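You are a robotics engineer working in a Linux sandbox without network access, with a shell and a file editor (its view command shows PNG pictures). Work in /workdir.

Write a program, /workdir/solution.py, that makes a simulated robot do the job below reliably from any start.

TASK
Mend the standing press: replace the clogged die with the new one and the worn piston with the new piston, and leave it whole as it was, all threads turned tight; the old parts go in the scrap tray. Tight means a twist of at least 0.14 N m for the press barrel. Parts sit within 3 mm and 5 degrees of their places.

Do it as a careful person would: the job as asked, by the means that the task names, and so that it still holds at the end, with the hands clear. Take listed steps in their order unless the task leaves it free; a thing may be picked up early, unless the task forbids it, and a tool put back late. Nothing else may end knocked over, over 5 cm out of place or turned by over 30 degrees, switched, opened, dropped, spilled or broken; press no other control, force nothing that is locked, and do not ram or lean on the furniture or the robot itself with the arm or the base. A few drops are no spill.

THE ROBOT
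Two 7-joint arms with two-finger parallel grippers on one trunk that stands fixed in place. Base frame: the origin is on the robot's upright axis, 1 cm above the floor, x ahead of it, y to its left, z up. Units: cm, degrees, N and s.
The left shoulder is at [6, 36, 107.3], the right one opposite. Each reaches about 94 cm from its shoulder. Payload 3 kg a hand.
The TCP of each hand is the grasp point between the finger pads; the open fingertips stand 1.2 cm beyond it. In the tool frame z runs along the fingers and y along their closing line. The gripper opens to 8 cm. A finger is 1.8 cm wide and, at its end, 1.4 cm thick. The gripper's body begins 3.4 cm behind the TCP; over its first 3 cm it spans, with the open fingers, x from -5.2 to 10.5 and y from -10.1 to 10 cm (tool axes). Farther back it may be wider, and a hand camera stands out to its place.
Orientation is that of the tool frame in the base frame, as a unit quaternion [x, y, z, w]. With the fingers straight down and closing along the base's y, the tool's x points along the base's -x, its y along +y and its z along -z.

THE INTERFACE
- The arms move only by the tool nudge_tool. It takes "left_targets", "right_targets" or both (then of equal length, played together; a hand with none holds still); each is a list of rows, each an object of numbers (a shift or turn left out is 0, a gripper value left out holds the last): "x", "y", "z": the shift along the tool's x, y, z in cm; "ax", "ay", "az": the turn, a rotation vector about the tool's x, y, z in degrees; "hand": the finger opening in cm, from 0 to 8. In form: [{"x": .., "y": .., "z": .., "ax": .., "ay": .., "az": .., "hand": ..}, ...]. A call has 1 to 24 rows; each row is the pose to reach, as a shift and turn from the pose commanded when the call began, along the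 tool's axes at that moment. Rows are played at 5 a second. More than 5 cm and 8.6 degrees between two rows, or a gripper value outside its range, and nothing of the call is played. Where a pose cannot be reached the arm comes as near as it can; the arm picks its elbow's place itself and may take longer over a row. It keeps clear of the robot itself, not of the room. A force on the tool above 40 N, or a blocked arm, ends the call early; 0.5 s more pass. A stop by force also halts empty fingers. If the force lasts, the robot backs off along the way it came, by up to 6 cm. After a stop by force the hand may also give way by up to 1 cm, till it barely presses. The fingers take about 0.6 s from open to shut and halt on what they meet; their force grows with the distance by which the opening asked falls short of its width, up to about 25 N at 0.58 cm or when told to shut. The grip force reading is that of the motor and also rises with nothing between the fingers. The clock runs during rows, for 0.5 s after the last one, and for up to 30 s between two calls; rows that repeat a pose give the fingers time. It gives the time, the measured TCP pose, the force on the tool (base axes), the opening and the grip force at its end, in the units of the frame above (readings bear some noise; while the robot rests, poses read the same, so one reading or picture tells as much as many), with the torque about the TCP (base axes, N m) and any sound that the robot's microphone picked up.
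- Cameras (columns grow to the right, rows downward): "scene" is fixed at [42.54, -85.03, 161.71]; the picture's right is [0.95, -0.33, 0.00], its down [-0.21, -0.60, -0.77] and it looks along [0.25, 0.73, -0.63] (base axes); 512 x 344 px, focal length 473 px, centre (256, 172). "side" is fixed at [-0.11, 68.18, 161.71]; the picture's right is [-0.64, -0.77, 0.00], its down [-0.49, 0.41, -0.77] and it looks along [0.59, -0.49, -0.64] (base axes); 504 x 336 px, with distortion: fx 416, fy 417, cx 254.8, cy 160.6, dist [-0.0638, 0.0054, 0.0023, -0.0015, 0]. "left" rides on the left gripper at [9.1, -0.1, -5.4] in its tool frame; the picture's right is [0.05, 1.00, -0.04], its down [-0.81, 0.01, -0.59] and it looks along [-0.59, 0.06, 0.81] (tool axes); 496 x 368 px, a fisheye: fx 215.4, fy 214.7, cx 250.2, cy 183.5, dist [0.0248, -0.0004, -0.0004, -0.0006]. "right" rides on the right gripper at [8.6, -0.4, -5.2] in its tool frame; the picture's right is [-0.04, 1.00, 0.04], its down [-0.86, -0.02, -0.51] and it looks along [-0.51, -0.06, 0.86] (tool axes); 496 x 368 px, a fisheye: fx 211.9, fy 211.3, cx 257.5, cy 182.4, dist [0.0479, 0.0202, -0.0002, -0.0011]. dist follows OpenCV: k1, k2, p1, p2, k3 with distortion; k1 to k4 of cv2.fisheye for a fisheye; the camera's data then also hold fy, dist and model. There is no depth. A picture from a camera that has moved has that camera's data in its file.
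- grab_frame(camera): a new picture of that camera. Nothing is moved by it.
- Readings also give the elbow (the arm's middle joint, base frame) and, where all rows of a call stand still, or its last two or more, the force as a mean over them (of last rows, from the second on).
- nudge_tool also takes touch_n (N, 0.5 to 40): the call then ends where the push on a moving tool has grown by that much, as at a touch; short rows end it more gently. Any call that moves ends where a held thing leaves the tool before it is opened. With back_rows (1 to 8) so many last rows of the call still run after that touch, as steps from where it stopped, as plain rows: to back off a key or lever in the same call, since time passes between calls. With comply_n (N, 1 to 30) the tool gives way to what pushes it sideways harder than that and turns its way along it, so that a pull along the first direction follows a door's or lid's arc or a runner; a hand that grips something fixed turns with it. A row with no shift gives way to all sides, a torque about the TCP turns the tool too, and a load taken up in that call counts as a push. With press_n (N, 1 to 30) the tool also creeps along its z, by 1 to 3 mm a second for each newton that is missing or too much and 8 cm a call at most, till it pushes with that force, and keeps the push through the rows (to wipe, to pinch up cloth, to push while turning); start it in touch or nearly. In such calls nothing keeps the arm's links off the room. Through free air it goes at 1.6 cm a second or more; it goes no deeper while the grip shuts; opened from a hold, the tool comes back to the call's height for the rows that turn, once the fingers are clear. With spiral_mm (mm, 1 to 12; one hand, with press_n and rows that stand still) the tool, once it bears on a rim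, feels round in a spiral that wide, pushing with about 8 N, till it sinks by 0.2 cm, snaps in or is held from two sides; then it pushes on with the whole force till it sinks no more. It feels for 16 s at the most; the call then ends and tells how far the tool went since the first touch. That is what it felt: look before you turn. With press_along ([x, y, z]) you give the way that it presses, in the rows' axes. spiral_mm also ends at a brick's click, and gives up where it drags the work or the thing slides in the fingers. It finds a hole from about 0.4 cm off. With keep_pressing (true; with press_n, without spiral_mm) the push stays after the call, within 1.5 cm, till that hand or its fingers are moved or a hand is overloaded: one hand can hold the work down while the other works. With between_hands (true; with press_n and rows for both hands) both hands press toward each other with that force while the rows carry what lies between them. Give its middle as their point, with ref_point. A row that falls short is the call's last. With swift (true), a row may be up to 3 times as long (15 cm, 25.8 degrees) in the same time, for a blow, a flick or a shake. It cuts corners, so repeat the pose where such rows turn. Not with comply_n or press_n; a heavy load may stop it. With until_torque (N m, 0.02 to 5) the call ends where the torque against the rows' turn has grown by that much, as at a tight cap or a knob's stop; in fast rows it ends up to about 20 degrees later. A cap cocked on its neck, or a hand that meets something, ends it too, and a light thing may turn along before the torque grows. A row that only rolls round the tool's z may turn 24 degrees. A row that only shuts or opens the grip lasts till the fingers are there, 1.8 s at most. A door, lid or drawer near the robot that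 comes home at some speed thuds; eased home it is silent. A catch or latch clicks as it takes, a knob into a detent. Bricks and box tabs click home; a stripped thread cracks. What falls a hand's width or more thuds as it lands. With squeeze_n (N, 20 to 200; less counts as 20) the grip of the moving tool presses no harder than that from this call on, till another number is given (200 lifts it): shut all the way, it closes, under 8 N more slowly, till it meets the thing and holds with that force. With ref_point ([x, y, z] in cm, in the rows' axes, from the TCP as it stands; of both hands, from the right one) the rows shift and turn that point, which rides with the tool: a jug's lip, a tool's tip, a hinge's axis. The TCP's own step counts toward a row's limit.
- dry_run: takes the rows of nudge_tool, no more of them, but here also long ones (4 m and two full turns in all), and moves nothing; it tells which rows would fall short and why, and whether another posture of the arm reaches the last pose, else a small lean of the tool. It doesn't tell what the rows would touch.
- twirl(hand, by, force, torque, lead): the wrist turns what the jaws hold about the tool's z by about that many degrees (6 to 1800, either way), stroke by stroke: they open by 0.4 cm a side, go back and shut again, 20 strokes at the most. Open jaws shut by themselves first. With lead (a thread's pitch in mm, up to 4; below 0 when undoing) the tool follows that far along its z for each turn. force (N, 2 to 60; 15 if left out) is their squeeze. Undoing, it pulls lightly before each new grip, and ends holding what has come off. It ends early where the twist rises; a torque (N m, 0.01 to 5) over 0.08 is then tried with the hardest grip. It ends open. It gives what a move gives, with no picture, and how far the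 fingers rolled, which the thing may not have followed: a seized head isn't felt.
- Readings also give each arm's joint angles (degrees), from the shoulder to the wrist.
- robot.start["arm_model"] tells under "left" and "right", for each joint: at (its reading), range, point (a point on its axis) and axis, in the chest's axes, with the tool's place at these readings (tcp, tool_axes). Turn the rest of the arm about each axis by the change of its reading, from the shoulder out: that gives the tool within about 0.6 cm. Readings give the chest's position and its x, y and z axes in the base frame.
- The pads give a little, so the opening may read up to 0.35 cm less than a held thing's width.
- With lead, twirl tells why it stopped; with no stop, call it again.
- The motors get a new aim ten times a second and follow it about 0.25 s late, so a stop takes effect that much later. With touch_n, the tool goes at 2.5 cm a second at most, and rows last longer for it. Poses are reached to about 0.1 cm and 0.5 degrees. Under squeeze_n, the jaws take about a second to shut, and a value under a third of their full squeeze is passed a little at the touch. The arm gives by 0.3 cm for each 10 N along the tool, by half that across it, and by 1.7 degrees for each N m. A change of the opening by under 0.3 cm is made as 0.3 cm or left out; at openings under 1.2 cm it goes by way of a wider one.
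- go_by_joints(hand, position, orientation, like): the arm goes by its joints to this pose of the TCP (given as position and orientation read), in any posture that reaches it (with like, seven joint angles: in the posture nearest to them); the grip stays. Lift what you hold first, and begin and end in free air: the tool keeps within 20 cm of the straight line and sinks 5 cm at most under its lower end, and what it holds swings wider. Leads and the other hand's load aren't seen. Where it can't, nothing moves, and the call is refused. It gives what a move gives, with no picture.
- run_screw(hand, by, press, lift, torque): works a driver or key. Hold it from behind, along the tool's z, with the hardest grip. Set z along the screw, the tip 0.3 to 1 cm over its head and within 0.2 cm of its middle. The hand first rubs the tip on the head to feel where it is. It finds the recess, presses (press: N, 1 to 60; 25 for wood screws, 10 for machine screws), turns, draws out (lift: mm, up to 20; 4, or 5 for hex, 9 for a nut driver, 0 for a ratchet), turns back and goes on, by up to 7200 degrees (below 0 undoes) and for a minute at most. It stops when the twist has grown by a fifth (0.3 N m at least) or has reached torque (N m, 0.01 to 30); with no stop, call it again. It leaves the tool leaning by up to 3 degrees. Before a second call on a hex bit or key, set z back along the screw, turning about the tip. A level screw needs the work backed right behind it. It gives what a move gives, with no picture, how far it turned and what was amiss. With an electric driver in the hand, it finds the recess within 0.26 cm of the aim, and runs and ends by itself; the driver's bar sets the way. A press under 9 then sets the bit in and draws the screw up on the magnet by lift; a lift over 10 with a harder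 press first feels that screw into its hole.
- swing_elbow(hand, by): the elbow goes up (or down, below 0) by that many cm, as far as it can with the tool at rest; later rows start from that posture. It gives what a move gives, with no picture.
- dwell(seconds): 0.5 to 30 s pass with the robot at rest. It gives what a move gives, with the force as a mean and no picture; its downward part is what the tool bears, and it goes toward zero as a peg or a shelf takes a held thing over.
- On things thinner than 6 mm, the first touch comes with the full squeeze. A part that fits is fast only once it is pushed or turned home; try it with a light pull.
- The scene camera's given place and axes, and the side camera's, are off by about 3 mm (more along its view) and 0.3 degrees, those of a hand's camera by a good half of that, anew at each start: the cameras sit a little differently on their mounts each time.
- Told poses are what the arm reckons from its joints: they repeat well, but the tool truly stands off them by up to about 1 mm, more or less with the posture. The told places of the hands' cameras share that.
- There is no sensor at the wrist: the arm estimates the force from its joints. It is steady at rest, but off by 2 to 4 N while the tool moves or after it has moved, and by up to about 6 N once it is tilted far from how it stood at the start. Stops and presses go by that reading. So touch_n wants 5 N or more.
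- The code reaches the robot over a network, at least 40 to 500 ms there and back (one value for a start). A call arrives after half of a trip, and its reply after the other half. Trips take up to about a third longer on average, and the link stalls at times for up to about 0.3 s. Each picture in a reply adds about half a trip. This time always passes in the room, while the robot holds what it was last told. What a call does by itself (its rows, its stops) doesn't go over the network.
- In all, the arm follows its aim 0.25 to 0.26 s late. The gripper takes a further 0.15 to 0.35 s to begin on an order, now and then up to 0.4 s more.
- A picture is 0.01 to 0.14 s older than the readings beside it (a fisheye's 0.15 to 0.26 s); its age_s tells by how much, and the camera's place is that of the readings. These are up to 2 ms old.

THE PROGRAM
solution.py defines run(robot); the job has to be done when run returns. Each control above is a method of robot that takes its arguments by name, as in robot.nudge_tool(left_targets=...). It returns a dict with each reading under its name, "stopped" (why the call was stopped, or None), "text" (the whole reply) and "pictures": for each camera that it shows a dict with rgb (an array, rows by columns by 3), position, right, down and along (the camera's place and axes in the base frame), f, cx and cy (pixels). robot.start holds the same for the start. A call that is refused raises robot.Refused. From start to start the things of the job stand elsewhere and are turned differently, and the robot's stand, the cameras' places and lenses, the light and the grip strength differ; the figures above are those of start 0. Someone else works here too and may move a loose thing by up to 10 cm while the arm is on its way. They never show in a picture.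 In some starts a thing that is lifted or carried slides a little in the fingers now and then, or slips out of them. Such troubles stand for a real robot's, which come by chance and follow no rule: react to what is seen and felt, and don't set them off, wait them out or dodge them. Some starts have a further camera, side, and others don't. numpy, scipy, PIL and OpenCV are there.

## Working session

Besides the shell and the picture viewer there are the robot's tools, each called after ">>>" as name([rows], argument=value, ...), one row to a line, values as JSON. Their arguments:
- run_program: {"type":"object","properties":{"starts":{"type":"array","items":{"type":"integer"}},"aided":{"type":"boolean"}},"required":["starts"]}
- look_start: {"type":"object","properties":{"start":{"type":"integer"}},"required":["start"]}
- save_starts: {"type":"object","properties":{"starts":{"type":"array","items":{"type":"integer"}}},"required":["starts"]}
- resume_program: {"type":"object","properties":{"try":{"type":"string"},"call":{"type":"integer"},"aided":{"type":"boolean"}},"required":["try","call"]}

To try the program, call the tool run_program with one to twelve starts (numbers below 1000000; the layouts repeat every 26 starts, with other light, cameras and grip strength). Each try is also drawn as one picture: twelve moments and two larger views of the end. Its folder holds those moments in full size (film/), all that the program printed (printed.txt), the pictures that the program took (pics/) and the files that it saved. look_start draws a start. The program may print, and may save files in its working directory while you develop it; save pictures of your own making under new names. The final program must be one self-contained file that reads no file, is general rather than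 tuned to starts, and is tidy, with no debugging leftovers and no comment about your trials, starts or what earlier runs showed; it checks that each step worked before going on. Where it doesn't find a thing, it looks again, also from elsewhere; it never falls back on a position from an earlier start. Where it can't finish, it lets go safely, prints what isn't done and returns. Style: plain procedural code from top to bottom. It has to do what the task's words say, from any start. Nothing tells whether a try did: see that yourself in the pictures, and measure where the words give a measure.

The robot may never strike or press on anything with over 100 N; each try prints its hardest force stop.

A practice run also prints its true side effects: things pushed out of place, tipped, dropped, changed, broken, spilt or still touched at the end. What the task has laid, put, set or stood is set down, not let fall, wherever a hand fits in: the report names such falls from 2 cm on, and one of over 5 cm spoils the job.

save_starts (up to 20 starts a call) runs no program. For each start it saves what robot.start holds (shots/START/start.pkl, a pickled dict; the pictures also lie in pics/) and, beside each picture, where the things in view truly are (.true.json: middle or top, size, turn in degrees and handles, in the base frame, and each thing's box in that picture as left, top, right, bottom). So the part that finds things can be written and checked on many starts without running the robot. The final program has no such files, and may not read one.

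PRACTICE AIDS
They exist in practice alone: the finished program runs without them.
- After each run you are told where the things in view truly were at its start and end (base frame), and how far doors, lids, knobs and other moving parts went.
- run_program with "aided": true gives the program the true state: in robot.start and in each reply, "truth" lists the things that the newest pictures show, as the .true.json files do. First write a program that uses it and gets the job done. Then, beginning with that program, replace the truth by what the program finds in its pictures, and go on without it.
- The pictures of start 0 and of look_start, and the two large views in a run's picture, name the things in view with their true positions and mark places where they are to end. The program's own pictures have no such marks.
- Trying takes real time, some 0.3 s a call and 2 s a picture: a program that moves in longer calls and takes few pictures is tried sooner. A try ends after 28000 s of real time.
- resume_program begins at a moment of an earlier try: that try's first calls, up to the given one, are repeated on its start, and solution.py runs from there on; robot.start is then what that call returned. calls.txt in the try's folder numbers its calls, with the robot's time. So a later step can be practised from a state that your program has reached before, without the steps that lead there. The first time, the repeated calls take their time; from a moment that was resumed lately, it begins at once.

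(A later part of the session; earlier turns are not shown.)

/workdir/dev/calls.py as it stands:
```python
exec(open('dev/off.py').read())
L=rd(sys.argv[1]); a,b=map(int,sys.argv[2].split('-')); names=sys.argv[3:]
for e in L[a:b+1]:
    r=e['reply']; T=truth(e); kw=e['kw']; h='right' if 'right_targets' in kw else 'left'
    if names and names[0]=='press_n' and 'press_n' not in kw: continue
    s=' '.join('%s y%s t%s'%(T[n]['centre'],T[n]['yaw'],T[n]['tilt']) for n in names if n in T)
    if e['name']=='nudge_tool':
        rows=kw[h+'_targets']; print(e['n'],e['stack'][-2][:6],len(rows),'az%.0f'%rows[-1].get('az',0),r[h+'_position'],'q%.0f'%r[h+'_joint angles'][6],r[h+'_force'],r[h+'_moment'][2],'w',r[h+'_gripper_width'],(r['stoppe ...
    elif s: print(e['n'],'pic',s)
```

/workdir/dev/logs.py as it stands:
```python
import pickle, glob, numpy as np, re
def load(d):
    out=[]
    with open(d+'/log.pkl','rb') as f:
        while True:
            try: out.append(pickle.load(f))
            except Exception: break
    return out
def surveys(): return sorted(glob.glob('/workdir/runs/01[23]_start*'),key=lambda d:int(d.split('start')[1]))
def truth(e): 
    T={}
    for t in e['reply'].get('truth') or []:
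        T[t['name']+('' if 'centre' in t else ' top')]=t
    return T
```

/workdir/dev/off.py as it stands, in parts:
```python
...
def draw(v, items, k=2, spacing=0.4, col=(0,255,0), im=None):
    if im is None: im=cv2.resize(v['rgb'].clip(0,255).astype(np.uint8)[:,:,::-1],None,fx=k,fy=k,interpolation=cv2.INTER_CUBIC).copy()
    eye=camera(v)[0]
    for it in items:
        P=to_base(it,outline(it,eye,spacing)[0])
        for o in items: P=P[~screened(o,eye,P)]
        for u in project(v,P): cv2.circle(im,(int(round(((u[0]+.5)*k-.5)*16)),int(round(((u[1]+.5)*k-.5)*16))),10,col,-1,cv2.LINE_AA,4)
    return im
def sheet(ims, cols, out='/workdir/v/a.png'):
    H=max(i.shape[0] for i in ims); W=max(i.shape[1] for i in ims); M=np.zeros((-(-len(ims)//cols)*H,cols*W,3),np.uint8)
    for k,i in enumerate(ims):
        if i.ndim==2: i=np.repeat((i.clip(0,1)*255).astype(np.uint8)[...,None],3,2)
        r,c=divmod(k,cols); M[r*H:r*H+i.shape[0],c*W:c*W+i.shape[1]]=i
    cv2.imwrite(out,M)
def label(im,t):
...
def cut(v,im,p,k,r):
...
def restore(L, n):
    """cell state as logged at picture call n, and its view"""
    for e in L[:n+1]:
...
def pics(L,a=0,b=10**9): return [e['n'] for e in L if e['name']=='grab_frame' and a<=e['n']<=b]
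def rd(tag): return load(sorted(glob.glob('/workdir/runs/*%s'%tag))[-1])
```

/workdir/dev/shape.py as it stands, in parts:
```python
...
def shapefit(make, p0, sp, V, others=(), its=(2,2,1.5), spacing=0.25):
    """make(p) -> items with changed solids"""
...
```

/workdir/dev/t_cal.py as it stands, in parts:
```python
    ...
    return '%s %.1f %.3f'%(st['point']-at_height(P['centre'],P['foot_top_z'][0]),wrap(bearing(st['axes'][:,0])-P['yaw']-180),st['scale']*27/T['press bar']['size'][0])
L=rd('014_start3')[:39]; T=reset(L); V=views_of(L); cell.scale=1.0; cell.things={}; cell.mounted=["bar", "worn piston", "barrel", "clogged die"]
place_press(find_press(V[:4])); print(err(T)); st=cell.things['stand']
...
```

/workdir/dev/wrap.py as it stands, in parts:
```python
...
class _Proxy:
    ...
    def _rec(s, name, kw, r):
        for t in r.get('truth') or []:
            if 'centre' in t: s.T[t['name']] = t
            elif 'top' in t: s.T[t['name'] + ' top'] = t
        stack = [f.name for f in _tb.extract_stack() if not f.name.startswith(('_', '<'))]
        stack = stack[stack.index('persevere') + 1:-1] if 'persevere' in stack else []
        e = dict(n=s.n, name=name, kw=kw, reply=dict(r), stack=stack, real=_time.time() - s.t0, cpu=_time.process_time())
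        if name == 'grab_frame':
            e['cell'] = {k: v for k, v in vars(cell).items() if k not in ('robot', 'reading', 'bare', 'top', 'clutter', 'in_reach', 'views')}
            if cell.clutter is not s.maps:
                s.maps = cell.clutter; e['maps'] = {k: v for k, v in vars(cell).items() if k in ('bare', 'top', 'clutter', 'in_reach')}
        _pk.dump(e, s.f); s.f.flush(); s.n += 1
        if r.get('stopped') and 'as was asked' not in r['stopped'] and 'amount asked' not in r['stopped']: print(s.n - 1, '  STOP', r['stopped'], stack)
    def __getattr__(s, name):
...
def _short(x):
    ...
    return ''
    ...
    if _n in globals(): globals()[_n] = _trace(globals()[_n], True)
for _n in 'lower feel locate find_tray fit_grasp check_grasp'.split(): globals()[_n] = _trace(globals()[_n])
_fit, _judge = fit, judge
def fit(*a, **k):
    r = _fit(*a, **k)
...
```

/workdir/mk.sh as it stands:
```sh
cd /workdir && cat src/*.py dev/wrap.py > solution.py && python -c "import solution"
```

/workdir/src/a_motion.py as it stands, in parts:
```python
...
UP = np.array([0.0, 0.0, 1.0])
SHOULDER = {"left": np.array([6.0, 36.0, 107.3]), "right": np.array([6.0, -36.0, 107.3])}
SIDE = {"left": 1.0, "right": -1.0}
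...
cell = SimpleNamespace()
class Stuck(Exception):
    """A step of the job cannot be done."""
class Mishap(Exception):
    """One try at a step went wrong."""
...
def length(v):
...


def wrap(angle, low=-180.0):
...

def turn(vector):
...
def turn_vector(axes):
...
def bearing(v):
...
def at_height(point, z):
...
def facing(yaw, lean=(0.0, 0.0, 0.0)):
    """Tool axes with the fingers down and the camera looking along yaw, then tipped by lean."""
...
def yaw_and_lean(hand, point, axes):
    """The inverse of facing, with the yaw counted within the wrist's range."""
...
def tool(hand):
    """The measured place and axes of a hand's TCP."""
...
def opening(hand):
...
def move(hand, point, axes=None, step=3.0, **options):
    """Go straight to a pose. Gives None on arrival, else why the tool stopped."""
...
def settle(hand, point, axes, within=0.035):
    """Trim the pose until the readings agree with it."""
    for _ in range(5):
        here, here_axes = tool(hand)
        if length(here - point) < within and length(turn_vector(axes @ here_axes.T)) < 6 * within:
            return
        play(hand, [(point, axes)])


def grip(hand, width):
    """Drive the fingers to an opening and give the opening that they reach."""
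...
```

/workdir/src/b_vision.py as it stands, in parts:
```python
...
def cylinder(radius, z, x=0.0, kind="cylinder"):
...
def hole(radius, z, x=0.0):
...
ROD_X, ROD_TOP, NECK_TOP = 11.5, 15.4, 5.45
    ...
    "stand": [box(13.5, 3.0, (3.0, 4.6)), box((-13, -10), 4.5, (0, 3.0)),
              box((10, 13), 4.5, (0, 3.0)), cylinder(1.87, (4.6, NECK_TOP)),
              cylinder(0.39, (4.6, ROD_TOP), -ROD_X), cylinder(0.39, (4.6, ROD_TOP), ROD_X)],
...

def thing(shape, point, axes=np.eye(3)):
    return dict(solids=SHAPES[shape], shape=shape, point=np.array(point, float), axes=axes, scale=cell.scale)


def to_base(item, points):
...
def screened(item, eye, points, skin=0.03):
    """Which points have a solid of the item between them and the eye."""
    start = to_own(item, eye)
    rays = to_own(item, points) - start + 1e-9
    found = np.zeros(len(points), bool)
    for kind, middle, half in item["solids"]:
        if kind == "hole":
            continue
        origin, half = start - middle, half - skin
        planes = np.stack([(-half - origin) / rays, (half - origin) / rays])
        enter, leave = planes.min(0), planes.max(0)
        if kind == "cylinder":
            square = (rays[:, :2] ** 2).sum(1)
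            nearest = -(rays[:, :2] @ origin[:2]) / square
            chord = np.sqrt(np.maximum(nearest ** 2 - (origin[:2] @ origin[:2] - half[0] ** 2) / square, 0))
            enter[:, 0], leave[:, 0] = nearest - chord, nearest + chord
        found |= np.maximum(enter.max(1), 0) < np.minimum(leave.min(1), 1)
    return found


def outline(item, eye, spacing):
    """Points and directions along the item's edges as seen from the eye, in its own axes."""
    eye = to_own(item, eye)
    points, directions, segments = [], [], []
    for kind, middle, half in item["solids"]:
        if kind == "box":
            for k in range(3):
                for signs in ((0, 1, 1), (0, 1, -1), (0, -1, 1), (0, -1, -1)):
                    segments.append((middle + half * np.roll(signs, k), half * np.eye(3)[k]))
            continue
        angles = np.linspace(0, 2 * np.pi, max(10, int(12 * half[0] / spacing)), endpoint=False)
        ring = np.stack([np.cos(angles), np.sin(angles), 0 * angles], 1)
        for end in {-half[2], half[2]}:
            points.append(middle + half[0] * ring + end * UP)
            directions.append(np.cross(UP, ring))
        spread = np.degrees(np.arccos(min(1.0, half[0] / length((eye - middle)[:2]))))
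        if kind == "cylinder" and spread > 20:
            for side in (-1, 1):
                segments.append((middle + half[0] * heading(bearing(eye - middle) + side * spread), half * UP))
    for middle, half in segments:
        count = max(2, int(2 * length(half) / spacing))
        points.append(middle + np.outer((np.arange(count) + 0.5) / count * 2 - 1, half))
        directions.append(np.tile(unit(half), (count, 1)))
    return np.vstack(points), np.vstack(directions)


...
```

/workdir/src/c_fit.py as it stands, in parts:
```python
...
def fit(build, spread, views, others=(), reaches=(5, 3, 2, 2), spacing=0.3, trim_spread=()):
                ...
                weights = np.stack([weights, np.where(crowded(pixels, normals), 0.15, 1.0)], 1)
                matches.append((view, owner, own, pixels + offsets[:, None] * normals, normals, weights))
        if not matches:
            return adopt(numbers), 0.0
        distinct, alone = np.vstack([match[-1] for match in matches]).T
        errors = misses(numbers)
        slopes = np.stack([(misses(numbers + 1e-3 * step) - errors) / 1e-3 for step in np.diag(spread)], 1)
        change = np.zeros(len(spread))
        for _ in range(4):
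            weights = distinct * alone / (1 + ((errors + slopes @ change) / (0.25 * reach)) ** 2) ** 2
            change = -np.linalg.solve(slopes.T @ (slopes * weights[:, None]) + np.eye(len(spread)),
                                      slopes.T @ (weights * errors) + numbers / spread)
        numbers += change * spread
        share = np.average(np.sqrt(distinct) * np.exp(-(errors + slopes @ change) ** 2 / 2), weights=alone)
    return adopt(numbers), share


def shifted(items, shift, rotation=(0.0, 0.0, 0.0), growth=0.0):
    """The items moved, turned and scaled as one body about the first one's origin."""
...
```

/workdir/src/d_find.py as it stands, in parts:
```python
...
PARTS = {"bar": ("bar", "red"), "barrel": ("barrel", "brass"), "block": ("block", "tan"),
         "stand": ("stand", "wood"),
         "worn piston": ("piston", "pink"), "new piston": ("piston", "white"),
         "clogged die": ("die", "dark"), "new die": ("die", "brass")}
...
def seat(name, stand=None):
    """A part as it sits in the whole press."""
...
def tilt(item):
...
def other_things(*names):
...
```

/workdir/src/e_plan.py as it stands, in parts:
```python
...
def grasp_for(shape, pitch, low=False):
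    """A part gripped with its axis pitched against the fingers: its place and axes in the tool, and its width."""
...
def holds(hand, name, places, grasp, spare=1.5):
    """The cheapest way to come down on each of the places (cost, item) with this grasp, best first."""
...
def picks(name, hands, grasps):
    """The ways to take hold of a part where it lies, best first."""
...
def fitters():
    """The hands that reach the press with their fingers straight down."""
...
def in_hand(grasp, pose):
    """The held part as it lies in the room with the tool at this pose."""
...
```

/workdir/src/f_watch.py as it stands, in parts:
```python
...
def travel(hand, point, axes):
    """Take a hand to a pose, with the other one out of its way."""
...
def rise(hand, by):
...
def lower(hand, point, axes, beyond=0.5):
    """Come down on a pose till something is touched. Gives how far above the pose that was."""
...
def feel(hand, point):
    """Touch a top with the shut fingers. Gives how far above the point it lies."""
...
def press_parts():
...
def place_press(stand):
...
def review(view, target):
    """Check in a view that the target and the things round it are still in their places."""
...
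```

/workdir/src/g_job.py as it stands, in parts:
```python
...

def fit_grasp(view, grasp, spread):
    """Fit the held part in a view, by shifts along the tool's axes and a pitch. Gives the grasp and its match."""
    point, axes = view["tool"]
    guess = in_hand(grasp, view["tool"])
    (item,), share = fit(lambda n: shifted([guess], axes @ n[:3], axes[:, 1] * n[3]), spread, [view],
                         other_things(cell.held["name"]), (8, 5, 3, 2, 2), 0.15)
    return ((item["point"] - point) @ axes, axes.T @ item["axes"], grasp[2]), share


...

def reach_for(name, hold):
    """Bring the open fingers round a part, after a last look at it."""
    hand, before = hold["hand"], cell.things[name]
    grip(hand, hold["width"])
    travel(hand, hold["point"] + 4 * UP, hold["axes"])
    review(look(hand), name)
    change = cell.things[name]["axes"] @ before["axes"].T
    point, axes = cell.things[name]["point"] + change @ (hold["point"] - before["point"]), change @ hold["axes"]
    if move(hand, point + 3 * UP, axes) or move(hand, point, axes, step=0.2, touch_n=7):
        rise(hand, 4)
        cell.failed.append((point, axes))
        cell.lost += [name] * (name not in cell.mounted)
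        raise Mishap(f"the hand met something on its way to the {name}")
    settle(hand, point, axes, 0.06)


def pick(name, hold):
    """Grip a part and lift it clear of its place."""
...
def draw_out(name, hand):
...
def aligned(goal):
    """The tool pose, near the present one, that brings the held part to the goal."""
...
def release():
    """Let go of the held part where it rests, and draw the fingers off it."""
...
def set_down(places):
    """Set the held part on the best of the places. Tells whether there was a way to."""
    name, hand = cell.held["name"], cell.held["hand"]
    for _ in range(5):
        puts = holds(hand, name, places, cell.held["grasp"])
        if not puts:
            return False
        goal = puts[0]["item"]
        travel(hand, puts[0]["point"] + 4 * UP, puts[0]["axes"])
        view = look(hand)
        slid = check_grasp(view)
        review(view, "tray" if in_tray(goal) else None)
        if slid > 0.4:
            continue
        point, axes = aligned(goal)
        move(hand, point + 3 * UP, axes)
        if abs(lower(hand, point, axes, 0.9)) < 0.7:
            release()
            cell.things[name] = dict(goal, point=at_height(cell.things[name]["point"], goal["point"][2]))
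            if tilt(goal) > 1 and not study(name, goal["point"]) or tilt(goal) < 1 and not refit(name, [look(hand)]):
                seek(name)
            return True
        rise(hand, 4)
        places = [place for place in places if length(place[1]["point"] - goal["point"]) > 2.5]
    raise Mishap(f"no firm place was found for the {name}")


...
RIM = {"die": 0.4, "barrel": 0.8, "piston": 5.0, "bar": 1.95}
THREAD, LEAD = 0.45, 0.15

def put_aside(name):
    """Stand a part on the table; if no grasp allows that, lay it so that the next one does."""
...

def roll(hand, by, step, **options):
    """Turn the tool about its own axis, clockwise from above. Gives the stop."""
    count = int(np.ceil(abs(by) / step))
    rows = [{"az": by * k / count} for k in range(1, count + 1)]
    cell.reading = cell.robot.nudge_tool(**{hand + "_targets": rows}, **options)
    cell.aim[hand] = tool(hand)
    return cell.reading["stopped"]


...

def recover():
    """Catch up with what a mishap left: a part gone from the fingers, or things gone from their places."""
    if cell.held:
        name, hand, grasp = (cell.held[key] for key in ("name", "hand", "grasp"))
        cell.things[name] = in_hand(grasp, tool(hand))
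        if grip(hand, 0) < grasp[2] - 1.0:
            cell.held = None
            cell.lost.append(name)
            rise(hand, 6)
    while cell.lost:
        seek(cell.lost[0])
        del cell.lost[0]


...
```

View /workdir/v/a.png

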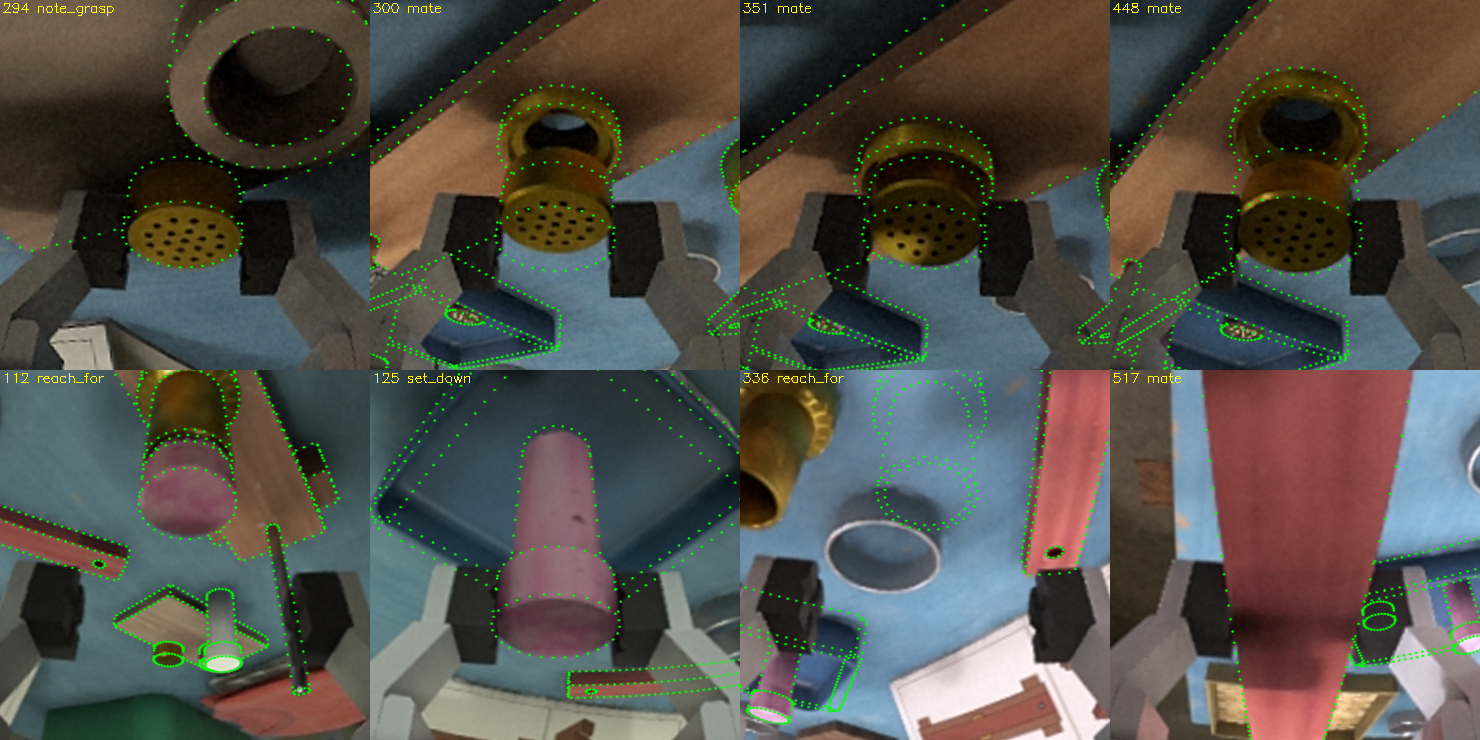

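```bash
cd /workdir && python - <<'E'
s=open('src/g_job.py').read()
a=s.index('def fit_grasp'); b=s.index('def reach_for')
s=s[:a]+'''def slid(grasp, shift, pitch):
    """A grasp after the part has pitched about the pads and shifted, in tool axes."""
    pads, axes = 0.7 * UP, turn([0, pitch, 0])
    return pads + axes @ (grasp[0] + shift - pads), axes @ grasp[1], grasp[2]


def fit_grasp(view, grasp, spread):
    """Fit the held part in a view: along the tool's x and y, downward, and in pitch. Gives the grasp and its match."""
    point, axes = view["tool"]
    ways = np.array([[1, 0, 0], [0, 1, 0], -axes[2] * [1, 0, 1]])
    (item,), share = fit(lambda n: [in_hand(slid(grasp, n[:3] @ ways, n[3]), view["tool"])], spread, [view],
                         other_things(cell.held["name"]), (6, 4, 3, 2), 0.15)
    return ((item["point"] - point) @ axes, axes.T @ item["axes"], grasp[2]), share


def note_grasp(name, hand):
    """Measure how a part that still rests on its support lies in the shut fingers."""
    view, item = look(hand), cell.things[name]
    point, axes = view["tool"]
    # The pads centre the part between them and square it up.
    axis = item["axes"][:, 2] @ axes
    lie = turn([0, np.degrees(np.arctan2(-axis[0], -axis[2])), 0]) @ facing(0)
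    cell.held = dict(name=name, hand=hand, grasp=((item["point"] - point) @ axes * [1, 0, 1], lie, opening(hand)))
    cell.held["grasp"] = fit_grasp(view, cell.held["grasp"], [0.15, 0.01, 1e-4, 1e-4])[0]


def check_grasp(view):
    """See whether the held part has slid in the fingers. Gives how far."""
    name, hand, before = (cell.held[key] for key in ("name", "hand", "grasp"))
    if opening(hand) < before[2] - 1.0:
        raise Mishap(f"the {name} has slipped out")
    down = -view["tool"][1][2] * [1, 0, 1]
    choices = [(before, fit_grasp(view, before, [0.01, 0.02, 0.01, 0.1])[1])]
    for pitch, freedom, doubt in ((0, 1e-4, 0.06), (0, 5, 0.12), (-12, 5, 0.16), (12, 5, 0.16)):
        for drop in (-0.3, 0.0, 0.3, 0.6, 0.9):
            grasp, share = fit_grasp(view, slid(before, drop * down, pitch), [1e-4, 0.01, 0.2, freedom])
            choices.append((grasp, share - doubt))
    cell.held["grasp"] = grasp = max(choices, key=lambda choice: choice[1])[0]
    cell.things[name] = in_hand(grasp, view["tool"])
    return length(grasp[0] - before[0]) + 0.05 * length(turn_vector(grasp[1] @ before[1].T))


'''+s[b:]
a=s.index('def roll('); b=s.index('def recover')
s=s[:a]+'''def roll(hand, by, rows, **options):
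    """Turn the tool about its own axis, clockwise from above. Gives the stop."""
    rows = [{"az": by * k / rows} for k in range(1, rows + 1)]
    cell.reading = cell.robot.nudge_tool(**{hand + "_targets": rows}, **options)
    cell.aim[hand] = tool(hand)
    return cell.reading["stopped"]


def regrip_barrel(hand, raised, by):
    """Open, wind the wrist back far enough for a turn by this angle, and grip the barrel again."""
    offset, _, width = grasp_for("barrel", 0)
    point = seat("barrel")["point"] + UP * (offset[2] + raised)
    yaw = bearing(point - SHOULDER[hand]) - 45 * SIDE[hand] + by / 2
    grip(hand, width + 1.5)
    move(hand, point, facing(yaw_and_lean(hand, *tool(hand))[0]))
    back = yaw_and_lean(hand, *tool(hand))[0] - yaw
    roll(hand, back, int(abs(back) / 20) + 1)
    settle(hand, point, facing(yaw), 0.06)
    if abs(grip(hand, 0) + 0.1 - width) > 0.45:
        leave_barrel(hand)
        raise Mishap("the fingers missed the barrel")


def reach_barrel():
    """Bring a hand's open fingers round the mounted barrel. Gives that hand."""
    ways = picks("barrel", fitters()[:1], [grasp_for("barrel", 0)])
    if not ways:
        raise Stuck("the barrel is out of reach")
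    reach_for("barrel", dict(ways[0], point=ways[0]["point"] + THREAD * UP))
    return ways[0]["hand"]


def leave_barrel(hand):
    grip(hand, 4.8)
    rise(hand, 4)


def stroke(hand, sense, raised):
    """Turn the barrel by one swing of the wrist, bearing down so that the loose press stays put.

    Where the thread holds, the pads skid and so sink along the barrel: the less they sink under the
    push, the harder they twist. Gives the angle that the barrel turned, and that twist in N m or None.
    """
    regrip_barrel(hand, raised, 250 * sense)
    roll(hand, 0, 4, press_n=PUSH)
    top, first_yaw, turned = tool(hand)[0][2], yaw_and_lean(hand, *tool(hand))[0], 0.0
    for _ in range(8):
        roll(hand, 30 * sense, 4, press_n=PUSH)
        if top - sense * LEAD * turned / 360 - tool(hand)[0][2] > 0.3:
            regrip_barrel(hand, raised - sense * LEAD * turned / 360, 250 * sense)
            roll(hand, 5 * sense, 5, press_n=PUSH)
            top = tool(hand)[0][2]
            roll(hand, 40 * sense, 8, press_n=PUSH)
            sunk, radius = top - tool(hand)[0][2], 1.53 * cell.scale
            return turned, PUSH * radius * np.radians(40) / sunk * radius / 100 if sunk > 0.15 else None
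        turned = abs(yaw_and_lean(hand, *tool(hand))[0] - first_yaw)
    return turned, None


def unscrew(name):
    """Undo the barrel till it lifts off without the press."""
    if name not in cell.mounted:
        return
    hand, turned = reach_barrel(), 0.0
    for _ in range(14):
        turned += stroke(hand, -1, min(THREAD, LEAD * turned / 360))[0]
        if turned > 360 * (THREAD / LEAD + 0.7):
            regrip_barrel(hand, THREAD - 0.3, 0)
            cell.things[name] = shifted([seat(name)], THREAD * UP)[0]
            note_grasp(name, hand)
            move(hand, cell.aim[hand][0] + 0.7 * UP, step=0.15)
            stand = shifted([cell.things["stand"]], 0.35 * UP)
            (seen,), _ = fit(lambda n: shifted(stand, n), [0.2, 0.2, 0.5], [look(hand)], other_things("stand"), (9, 6, 4, 2))
            if seen["point"][2] < cell.table + 0.35:
                return draw_out(name, hand)
            move(hand, cell.aim[hand][0] - 0.7 * UP, step=0.15)
            cell.held = None
    leave_barrel(hand)
    raise Stuck("the barrel doesn't come off")


def tighten(name):
    """Run the barrel down its thread till it holds, and prove its twist and its height."""
    hand, turned, twist = reach_barrel(), 0.0, None
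    while twist is None and turned < 2200:
        angle, twist = stroke(hand, 1, max(0.0, THREAD - LEAD * turned / 360))
        turned += max(angle, 100)
    leave_barrel(hand)
    review(look(hand), name)
    height = feel(hand, to_base(seat(name), 3.4 * UP))
    print("twist", twist, "height", height, "turned", turned)


def peck_offsets():
    """Sideways offsets, in tool axes, at which to try a part on its mate: the likeliest first."""
    grid = np.array([[i + j / 2, 0.87 * j, 0] for i in range(-5, 6) for j in range(-3, 4)]) * 0.1
    return grid[np.argsort(length(grid * [0.75, 1, 0]), kind="stable")][:25]


def squarely_held():
    """Whether the held part lies upright, and deep enough in the fingers to be pushed on."""
    offset, lie, _ = cell.held["grasp"]
    return lie[2, 2] < -np.cos(np.radians(6)) and offset[2] < grasp_for(PARTS[cell.held["name"]][0], 0)[0][2] + 0.3


def mate(name):
    """Try the held part on its mate, a little to one side each time, and push it home. Tells whether it went."""
    hand, shape = cell.held["hand"], PARTS[name][0]
    rim, landing = RIM[shape] * cell.scale, THREAD * (shape == "barrel")
    hover = rim + (2.5 if shape == "barrel" else 1.7)
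    ways = holds(hand, name, [(0, shifted([seat(name)], landing * UP)[0])], cell.held["grasp"], 1.0)
    if not ways:
        return False
    point, axes, height = ways[0]["point"], ways[0]["axes"], 0.0
    # The bar hides the press from straight above.
    aside = 7 * (shape == "bar") * axes[:, 1] * np.sign(axes[:, 1] @ (SHOULDER[hand] - point))
    for k, offset in enumerate(peck_offsets()):
        if k % 5 == 0 or height > 0.2:
            travel(hand, point + UP * hover + aside, axes)
            view = look(hand)
            check_grasp(view)
            review(view, "stand")
            if not squarely_held():
                return False
            point, axes = aligned(seat(name))
            move(hand, point + UP * hover, axes, step=1.0)
        trial = point + axes @ offset * [1, 1, 0]
        if not move(hand, trial + UP * (rim + 0.45), axes, step=0.15, touch_n=7):
            settle(hand, trial + UP * (rim + 0.45), axes)
            lower(hand, trial + UP * rim, axes, 0.55)
        height = tool(hand)[0][2] - point[2] - rim
        if height < -0.19:
            if abs(lower(hand, trial + UP * landing, axes)) > 0.25:
                break
            release()
            return True
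        rise(hand, 0.4)
    move(hand, at_height(tool(hand)[0], point[2] + hover), step=0.4)
    return False


def install(name):
    """Take a part upright, by way of the table if need be, and seat it in the press."""
    shape = PARTS[name][0]
    for _ in range(6):
        if not cell.held and tilt(cell.things[name]) < 3:
            ways = [way for hand in fitters() for way in picks(name, [hand], [grasp_for(shape, 0)])]
            if ways:
                pick(name, ways[0])
        if cell.held and squarely_held() and mate(name):
            cell.mounted.append(name)
            return place_press(cell.things["stand"])
        put_aside(name)
    raise Mishap(f"the {name} doesn't go in")


'''+s[b:]
s=s.replace("THREAD, LEAD = 0.45, 0.15","THREAD, LEAD, PUSH = 0.45, 0.15, 8.0").replace("slid = check_grasp(view)","slide = check_grasp(view)").replace("if slid > 0.4","if slide > 0.4")
open('src/g_job.py','w').write(s)
s=open('src/a_motion.py').read()
s=s.replace("for _ in range(5):\n        here, here_axes","for _ in range(4):\n        here, here_axes").replace("if length(here - point) < within and length(turn_vector(axes @ here_axes.T)) < 6 * within:","if length((here - point) * [1, 1, 0.5]) < within and length(turn_vector(axes @ here_axes.T)) < 7 * within:")
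open('src/a_motion.py','w').write(s)
s=open('dev/wrap.py').read()
s=s.replace("locate find_tray fit_grasp check_grasp","locate find_tray check_grasp stroke")
s=s.replace("_fit, _judge = fit, judge","""def _grasp_truth(f):
    def _g(*a):
        r = f(*a); h = cell.held; t = PX.T.get({'bar': 'press bar', 'barrel': 'press barrel'}.get(h['name'], h['name'])); p, A = tool(h['hand'])
        print(PX.n - 1, '   grasp', _short(h['grasp']), *(('true', (t['centre'] - p) @ A, t['tilt']) if t else ()))
        return r
    return _g
note_grasp, check_grasp = _grasp_truth(note_grasp), _grasp_truth(check_grasp)
_fit, _judge = fit, judge""")
s=s.replace("        if r.get('stopped') and","        if r.get('sound') or 'sound' in r.get('text', ''): print(s.n - 1, '  SOUND', [l for l in r['text'].split('\\n') if 'sound' in l])\n        if r.get('stopped') and")
open('dev/wrap.py','w').write(s)
E
cat > dev/t_grasp.py <<'E'
exec(open('dev/off.py').read())
N={'bar':'press bar','barrel':'press barrel'}
pit=lambda g:np.degrees(np.arctan2(-g[1][0,2],-g[1][2,2]))
for tag in sys.argv[1:]:
    L=rd(tag); g=None
    for n in pics(L):
        st=L[n]['stack'][-2]
        if st not in ('note_grasp','set_down','mate'): continue
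        v=restore(L,n)
        if st=='note_grasp':
            name=min((k for k in cell.things if k not in('stand','tray','block')),key=lambda k:length(cell.things[k]['point']+UP*{'piston':3,'barrel':3}.get(cell.things[k]['shape'],0)-v['tool'][0])-3*(k=='bar'))
            look=lambda h:v; note_grasp(name,v['hand']); g=cell.held['grasp']; d=None
        elif cell.held and g is not None: cell.held['grasp']=g; d=check_grasp(v); g=cell.held['grasp']
        else: continue
        t=v['truth'][N.get(name,name)]; e=g[0]-(t['centre']-v['tool'][0])@v['tool'][1]
        print(('\n%s '%name[:6] if d is None else '| %.2f '%d)+'%d'%n,e[[0,2]],'%.0f/%d'%(tilt(in_hand(g,v['tool'])),t['tilt']),end=' ')
E
python dev/t_grasp.py 015_start3 015_start6 | sed 's/  */ /g'; sh mk.sh
```

```text
bar 92 [-0.02 -0.04] 0/0 | 0.00 97 [-0.07 -0.05] 0/0 
worn p 120 [ 0.1 -0.06] 0/0 | 0.00 125 [ 0.1 -0.03] 0/0 | 0.00 129 [ 0.13 -0.1 ] 3/3 
barrel 237 [-0.06 -0.05] 0/0 | 0.00 246 [-0.02 -0.05] 0/0 
clogge 267 [ 0.19 -0.08] 0/0 | 0.66 273 [ 0.19 -0.22] 9/0 
new di 294 [-0.22 0.01] 0/0 | 0.61 300 [-0.14 0.01] 2/0 | 0.85 351 [-0.33 0.14] 12/14 | 0.25 401 [-0.37 0.2 ] 18/15 | 0.00 448 [-0.37 0.19] 10/7 | 0.41 499 [-0.35 0.18] 3/1 | 0.00 549 [-0.34 0.18] 3/0 | 0.00 599 [-0.36 0.2 ] 4/1 | 0.00 649 [-0.34 0.15] 3/0 | 0.00 699 [-0.4 0.22] 2/0 | 0.45 753 [-0.41 0.25] 36/35 | 0.00 757 [-0.33 0.28] 34/33 
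new di 789 [-0.12 0.02] 0/0 | 0.00 795 [-0.15 -0.02] 0/0 
barrel 829 [-0.04 -0.01] 0/0 | 0.00 834 [-0.03 -0.01] 0/0 
new pi 949 [-0.07 0. ] 0/0 | 0.00 954 [-0.04 -0.03] 0/0 
bar 977 [-0.07 0.09] 0/0 | 0.53 983 [-0.04 -0.07] 4/4 
bar 92 [ 0.04 -0.02] 0/0 | 0.00 97 [0.05 0.06] 0/0 
worn p 119 [-0.03 -0.03] 0/0 | 0.00 124 [0. 0.04] 0/0 | 0.11 128 [-0.05 0.09] 4/5 
barrel 237 [-0.02 0.02] 0/0 | 0.00 246 [-0.08 0.02] 0/0 
clogge 266 [ 0.06 -0.06] 0/0 | 0.24 271 [ 0.1 -0.2] 12/12 | 0.00 274 [ 0.03 -0.28] 9/9 
new di 304 [-0.08 0.04] 0/0 | 0.12 310 [-0.16 0.06] 2/0 
barrel 368 [-0. -0.02] 0/0 | 0.00 373 [0.02 0.08] 0/0 
new pi 483 [-0.09 0.08] 0/0 | 0.00 488 [-0.08 0.04] 0/0 
bar 511 [0.1 0.04] 0/0 | 0.00 517 [0.06 0.03] 0/0 
```

```bash
cd /workdir && cat dev/shape.py; cat > dev/t_dbg.py <<'E'
exec(open('dev/off.py').read())
ims=[]
for tag,ns in (('015_start3',(267,294,789,795)),('015_start6',(261,266,304,310))):
    L=rd(tag)
    for n in ns:
        v=restore(L,n); name='clogged die' if n<270 else 'new die'
        if L[n]['stack'][-2]=='note_grasp':
            look=lambda h:v; note_grasp(name,v['hand'])
        if cell.held: cell.things[name]=in_hand(cell.held['grasp'],v['tool'])
        v['rgb']=255*(v['rgb']/255)**.6
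        ims.append(label(cut(v,draw(v,list(cell.things.values()),4,.5),cell.things[name]['point']-UP*.8,4,185),n))
sheet(ims,4)
E
python dev/t_dbg.py
```

```text
exec(open('/workdir/dev/off.py').read())
def shapefit(make, p0, sp, V, others=(), its=(2,2,1.5), spacing=0.25):
    """make(p) -> items with changed solids"""
    p=np.array(p0,float); sp=np.array(sp,float)
    for reach in its:
        flat=lambda q:[dict(it,solids=[s]) for it in make(q) for s in it['solids']]
        F=flat(p); M=[]
        for v in V:
            owner,own,px,nr=seen_edges(v,F,others,spacing)
            if len(owner)<4: continue
            off,w=nearest_edges(v,px,nr,reach); w=w*np.where(crowded(px,nr),.05,1)
            q=np.array([(o-F[k]['solids'][0][1])/(F[k]['solids'][0][2]+1e-9) for k,o in zip(owner,own)])
            M.append((v,owner,q,px+off[:,None]*nr,nr,w))
        def res(p):
            F=flat(p); return np.concatenate([((project(v,np.vstack([to_base(it,it['solids'][0][1]+it['solids'][0][2]*q[owner==k]) for k,it in enumerate(F)]))-t)*nr).sum(1) for v,owner,q,t,nr,w in M])
        e=res(p); J=np.stack([(res(p+1e-3*s)-e)/1e-3 for s in np.diag(sp)],1); w0=np.concatenate([m[-1] for m in M]); c=np.zeros(len(p))
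        for _ in range(4):
            w=w0/(1+((e+J@c)/(.35*reach))**2)**2; c=-np.linalg.solve(J.T@(J*w[:,None])+np.eye(len(p)),J.T@(w*e)+(p-p0)/sp)
        p=p+c*sp
    return p
```

View /workdir/v/a.png

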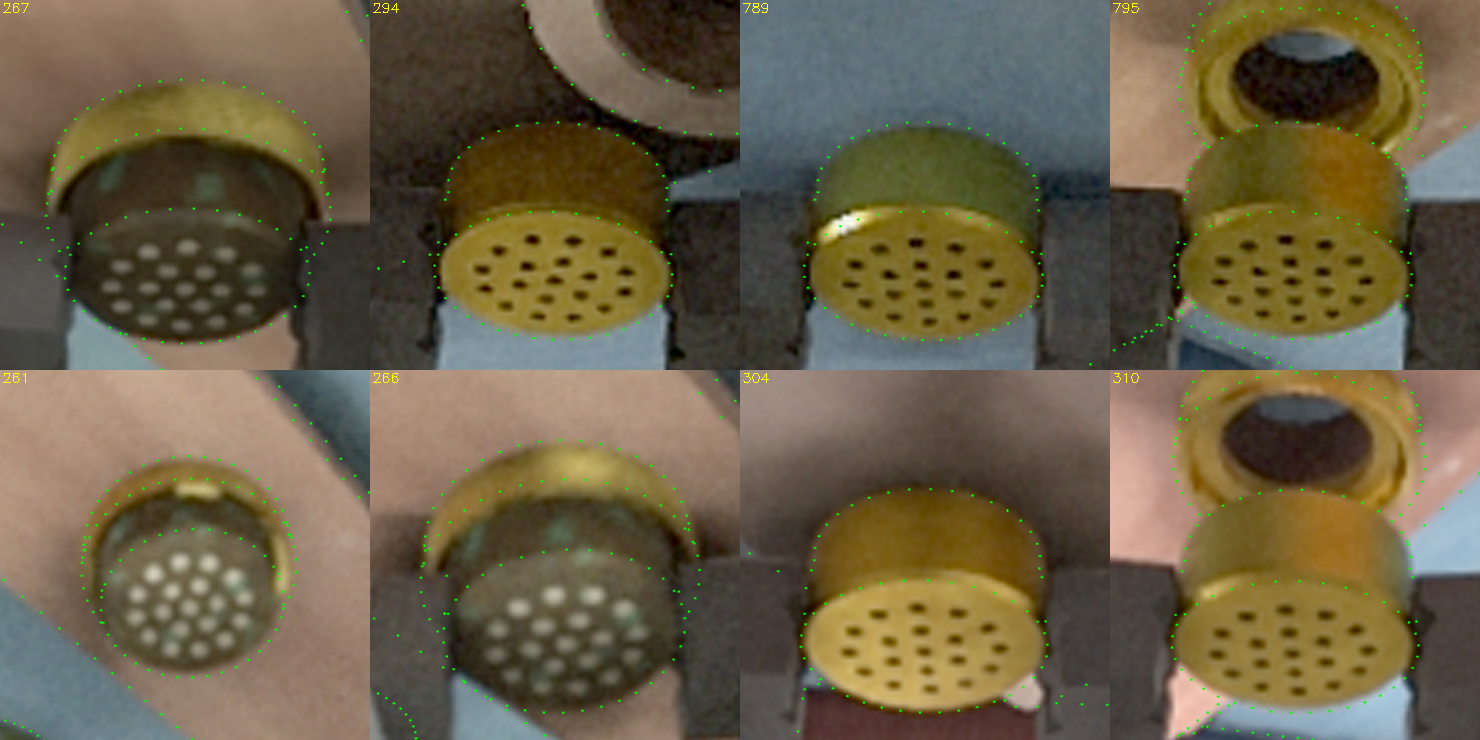

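```bash
cd /workdir && python - <<'E'
s=open('src/b_vision.py').read()
s=s.replace('''        for end in {-half[2], half[2]}:
            points.append(middle + half[0] * ring + end * UP)
''','''        bevel = BEVEL.get(item["shape"], 0.0) * (kind == "cylinder")
        for end in {bevel - half[2], half[2] - bevel}:
            points.append(middle + (half[0] - bevel) * ring + end * UP)
''').replace('''

def thing(shape''','''BEVEL = {"die": 0.045}


def thing(shape''')
open('src/b_vision.py','w').write(s)
E
cat > dev/t_dbg.py <<'E'
exec(open('dev/shape.py').read())
def ring(r,z): return hole(r,z)
for tag,sets in (('015_start3',(('new die',(75,81),(283,294)),('new die',(765,789)),('new piston',(60,72),(939,949)),('barrel',(817,829),(253,254)))),('015_start6',(('new die',(73,82),(294,304)),('new piston',(60,72),(475,483)),('barrel',(349,368))))):
    L=rd(tag)
    for name,*rs in sets:
        V=[restore(L,n) for r in rs for n in pics(L,*r)]; restore(L,max(v['n'] for v in V)); it=cell.things[name]; sh=it['shape']; out=[]
        for b in (0,.02,.04,.06,.08,.1):
            BEVEL[sh]=b
            (j,),share=fit(lambda n:shifted([it],n[:3],growth=n[3]),[.2,.2,.2,.02],V,other_things(name),(4,3,2,2),.15)
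            out.append('%.2f:%.3f z%.2f g%.3f'%(b,share,j['point'][2]-it['point'][2],j['scale']/it['scale']))
        print(name,len(V),' | '.join(out))
    V=[restore(L,n) for n in pics(L) if L[n]['stack'][-2]=='mate' and L[n]['cell']['held']['name']=='new die'][-1:]; st=cell.things['stand']; cell.things['new die']=in_hand(cell.held['grasp'],V[0]['tool'])
    st=fit(lambda n:shifted([st],[n[0],n[1],0],UP*n[2]),[.3,.3,1],V,other_things('stand'))[0][0]
    mk=lambda p:[dict(st,point=st['point']+V[0]['tool'][1]@[p[0],p[1],0],solids=[cylinder(p[2],(4.6,5.45)),ring(p[3],5.45)])]
    print(shapefit(mk,[0,0,1.87,1.57],[.1,.1,.1,.1],V,other_things('stand'),(3,3,2,2),.1))
    mk=lambda p:[dict(st,solids=[ring(p[0],p[1])])]
    print(shapefit(mk,[1.15,5.05],[.1,.1],V,other_things('stand'),(4,3,2,2),.1))
E
python dev/t_dbg.py
```

```text
new die 5 0.00:0.848 z0.06 g0.968 | 0.02:0.852 z0.07 g0.982 | 0.04:0.749 z-0.00 g0.991 | 0.06:0.749 z-0.00 g0.991 | 0.08:0.749 z-0.00 g0.991 | 0.10:0.749 z-0.00 g0.991
new die 5 0.00:0.776 z0.04 g0.964 | 0.02:0.781 z0.05 g0.977 | 0.04:0.700 z-0.00 g0.981 | 0.06:0.700 z-0.00 g0.981 | 0.08:0.700 z-0.00 g0.981 | 0.10:0.700 z-0.00 g0.981
new piston 5 0.00:0.670 z-0.02 g1.000 | 0.02:0.657 z-0.05 g1.012 | 0.04:0.788 z-0.00 g1.003 | 0.06:0.788 z-0.00 g1.003 | 0.08:0.788 z-0.00 g1.003 | 0.10:0.788 z-0.00 g1.003
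barrel 3 0.00:0.783 z0.09 g0.994 | 0.02:0.785 z0.05 g1.000 | 0.04:0.781 z0.03 g1.007 | 0.06:0.781 z0.03 g1.007 | 0.08:0.781 z0.03 g1.007 | 0.10:0.781 z0.03 g1.007
[-0.09 -0.06  1.83  1.65]
[1.14 5.11]
new die 5 0.00:0.863 z0.07 g0.966 | 0.02:0.860 z0.07 g0.981 | 0.04:0.813 z-0.00 g0.976 | 0.06:0.813 z-0.00 g0.976 | 0.08:0.813 z-0.00 g0.976 | 0.10:0.813 z-0.00 g0.976
new piston 5 0.00:0.693 z-0.02 g1.005 | 0.02:0.685 z-0.04 g1.015 | 0.04:0.762 z0.00 g1.006 | 0.06:0.762 z0.00 g1.006 | 0.08:0.762 z0.00 g1.006 | 0.10:0.762 z0.00 g1.006
barrel 5 0.00:0.750 z0.02 g0.997 | 0.02:0.750 z0.00 g1.004 | 0.04:0.815 z0.02 g1.007 | 0.06:0.815 z0.02 g1.007 | 0.08:0.815 z0.02 g1.007 | 0.10:0.815 z0.02 g1.007
[-0.04 -0.01  1.83  1.61]
[1.17 5.09]
```

```bash
cd /workdir && python - <<'E'
s=open('src/b_vision.py').read()
s=s.replace("origin, half = start - middle, half - skin","origin, half = start - middle, half - skin - BEVEL.get(item[\"shape\"], 0.0)")
s=s.replace('BEVEL = {"die": 0.045}','BEVEL = {"die": 0.045, "barrel": 0.02}')
s=s.replace("cylinder(1.87, (4.6, NECK_TOP)),","cylinder(1.84, (4.6, NECK_TOP)),")
open('src/b_vision.py','w').write(s)
E
cat > dev/t_dbg.py <<'E'
exec(open('dev/shape.py').read())
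for tag,sets in (('015_start3',(('new die',(75,81),(283,294)),('new die',(765,789)))),('015_start6',(('new die',(73,82),(294,304)),))):
    L=rd(tag)
    for name,*rs in sets:
        V=[restore(L,n) for r in rs for n in pics(L,*r)]; restore(L,max(v['n'] for v in V)); it=cell.things[name]; sh=it['shape']; out=[]
        for b in (0.02,.04,.06,.08):
            BEVEL[sh]=b
            (j,),share=fit(lambda n:shifted([it],n[:3],growth=n[3]),[.2,.2,.2,.02],V,other_things(name),(4,3,2,2),.15)
            p=shapefit(lambda p:[dict(j,point=j['point']+p[:3],solids=[cylinder(p[3],(-p[4],p[4]))],scale=it['scale'])],[0,0,0,1.5,.7],[.1]*5,V,other_things(name),(3,2,2),.15)
            out.append('%.2f:%.3f z%.2f r%.3f h%.3f'%(b,share,j['point'][2]-it['point'][2]+p[2],p[3],p[4]))
        print(name,len(V),' | '.join(out),j['point']-V[-1]['truth'][name]['centre'],V[-1]['truth'][name]['size'])
E
python dev/t_dbg.py; python dev/t_grasp.py 015_start3 015_start6 | sed 's/  */ /g' | grep "clog\|new di" | cut -c1-130
```

```text
new die 5 0.02:0.853 z0.07 r1.451 h0.727 | 0.04:0.853 z0.07 r1.468 h0.748 | 0.06:0.844 z0.07 r1.486 h0.769 | 0.08:0.832 z0.07 r1.506 h0.789 [0.05 0.01 0.04] [2.8, 2.8, 1.3]
new die 5 0.02:0.781 z0.07 r1.472 h0.653 | 0.04:0.793 z0.07 r1.498 h0.664 | 0.06:0.800 z0.07 r1.519 h0.683 | 0.08:0.800 z0.07 r1.540 h0.701 [-0.06 -0.01  0.04] [2.8, 2.8, 1.3]
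new die 5 0.02:0.859 z0.07 r1.466 h0.701 | 0.04:0.864 z0.07 r1.487 h0.720 | 0.06:0.860 z0.07 r1.505 h0.742 | 0.08:0.852 z0.07 r1.524 h0.763 [-0.    0.08  0.04] [2.9, 2.9, 1.3]
clogge 267 [ 0.08 -0.08] 0/0 | 0.00 273 [ 0. -0.01] 0/0 
new di 294 [-0.24 0.01] 0/0 | 0.80 300 [-0.27 0.12] 4/0 | 0.67 351 [-0.38 0.12] 14/14 | 0.38 401 [-0.39 0.11] 15/15 | 0.00 448 [-0
new di 789 [-0.09 0.02] 0/0 | 0.17 795 [-0.14 -0.04] 3/0 
clogge 266 [ 0.05 -0.06] 0/0 | 0.31 271 [ 0.11 -0.1 ] 8/12 | 0.00 274 [ 0.03 -0.17] 6/9 
new di 304 [0.01 0.04] 0/0 | 0.16 310 [-0.12 0.05] 3/0 
```

```bash
cd /workdir && python dev/calls.py 015_start3 975-1000 "press bar" | grep -v pic | cut -c1-150 | head -14; python - <<'E'
s=open('/workdir/src/g_job.py').read()
a=s.index('def mate'); b=s.index('def install')
s=s[:a]+'''def true_seat(name, view):
    """A part's seat, placed by the very edges that it has to meet, so that the camera's errors cancel."""
    neck = dict(cell.things["stand"], solids=[cylinder(1.84, (4.6, NECK_TOP)), hole(1.62, NECK_TOP)])
    parts = press_parts() if name == "bar" else [neck, *press_parts()[1:]]
    items, _ = fit(lambda n: shifted(parts, [n[0], n[1], 0]), [0.02, 0.02], [view],
                   other_things("stand", *cell.mounted), (3, 2, 2), 0.15)
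    return shifted([seat(name)], items[0]["point"] - neck["point"])[0]


def mate(name):
    """Try the held part on its mate, a little to one side each time, and push it home. Tells whether it went."""
    hand, shape = cell.held["hand"], PARTS[name][0]
    rim, landing = RIM[shape] * cell.scale, THREAD * (shape == "barrel")
    hover = rim + (2.5 if shape == "barrel" else 1.7)
    ways = holds(hand, name, [(0, shifted([seat(name)], landing * UP)[0])], cell.held["grasp"], 1.0)
    if not ways:
        return False
    point, axes = ways[0]["point"], ways[0]["axes"]
    # The bar hides the press from straight above.
    aside = 7 * (shape == "bar") * axes[:, 1] * np.sign(axes[:, 1] @ (point - SHOULDER[hand]))
    offsets, touches = list(peck_offsets()), []
    for _ in range(24):
        if len(touches) % 7 == 0 or touches[-1][0] > 0.25:
            travel(hand, point + UP * hover + aside, axes)
            view, touches = look(hand), []
            check_grasp(view)
            review(view, "stand")
            if not squarely_held():
                return False
            point, axes = aligned(true_seat(name, view))
            move(hand, point + UP * hover, axes, step=1.0)
        offset = offsets.pop(0)
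        trial = point + axes @ offset * [1, 1, 0]
        if not move(hand, trial + UP * (rim + 0.45), axes, step=0.15, touch_n=7):
            settle(hand, trial + UP * (rim + 0.45), axes)
            lower(hand, trial + UP * rim, axes, 0.55)
        height = tool(hand)[0][2] - point[2] - rim
        if height < max([-0.06] + [level for level, _ in touches]) - 0.18:
            if abs(lower(hand, trial + UP * landing, axes)) < 0.22:
                release()
                return True
        offsets[:0] = [earlier for level, earlier in touches[-1:] if -0.25 < level < height - 0.18]
        touches.append((height, offset))
        move(hand, at_height(tool(hand)[0], point[2] + rim + max(height, 0) + 0.4), step=0.4)
    rise(hand, 2)
    return False


'''+s[b:]
s=s.replace('''    cell.held["grasp"] = fit_grasp(view, cell.held["grasp"], [0.15, 0.01, 1e-4, 1e-4])[0]''','''    cell.held["grasp"] = fit_grasp(view, cell.held["grasp"], [0.02, 0.005, 1e-4, 1e-4])[0]''')
s=s.replace("((0, 1e-4, 0.06), (0, 5, 0.12), (-12, 5, 0.16), (12, 5, 0.16))","((0, 1e-4, 0.08), (0, 5, 0.15), (-12, 5, 0.2), (12, 5, 0.2))")
open('/workdir/src/g_job.py','w').write(s)
E
sh mk.sh
```

```text
978 move 7 az-0 [80.13, 18.01, 78.79] q-30 [-1.5, 0.2, -1.3] 0.12 w 2.7  [81.9, 16.0, 78.1] y-48.0 t0
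979 move 5 az0 [80.14, 18.03, 93.53] q-31 [-1.0, 1.4, -1.0] 0.17 w 2.7  [81.9, 16.0, 92.8] y-48.0 t0
980 move 6 az40 [63.17, 14.02, 93.67] q-60 [0.0, 0.7, 0.3] 0.17 w 2.7  [63.2, 11.3, 92.5] y-88.0 t4
981 move 1 az-0 [63.18, 13.94, 92.2] q-60 [-0.6, 1.5, 1.6] 0.03 w 2.7  [63.2, 11.3, 91.1] y-88.0 t4
984 recove 2 az0 [63.18, 13.96, 92.15] q-60 [-0.6, 1.1, 0.7] 0.05 w 2.7  [63.2, 11.3, 91.0] y-88.0 t4
985 move 1 az-0 [63.2, 14.02, 94.73] q-61 [0.2, 0.8, -0.6] 0.03 w 2.7  [63.3, 11.3, 93.6] y-88.0 t4
986 move 1 az2 [63.27, 11.23, 94.86] q-60 [-0.8, 0.6, -1.9] 0.07 w 2.7  [63.2, 8.5, 93.8] y-90.0 t4
989 move 20 az-135 [63.27, 11.2, 94.9] q69 [0.4, 0.8, 1.1] 0.16 w 2.7  [65.1, 13.1, 93.8] y45.0 t4
992 move 24 az165 [63.25, 11.25, 94.82] q-87 [-0.4, 0.2, -0.2] 0.16 w 2.7  [61.9, 8.9, 93.7] y-119.0 t4
993 move 11 az76 [63.26, 11.2, 94.87] q-159 [-0.2, 0.7, 0.0] 0.13 w 2.7  [60.6, 11.9, 93.8] y165.0 t4
996 move 2 az-0 [63.26, 11.27, 100.05] q-161 [-0.4, 0.8, -0.3] 0.01 w 2.7  [60.7, 11.9, 98.9] y165.0 t4
997 move 8 az-30 [70.07, 31.7, 100.11] q-154 [0.3, 0.1, -0.4] -0.02 w 2.7  [67.5, 31.0, 99.0] y-165.0 t4
998 move 2 az-0 [70.05, 31.76, 94.83] q-152 [0.0, 0.9, 0.9] 0.12 w 2.7  [67.4, 31.0, 93.7] y-165.0 t4
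```

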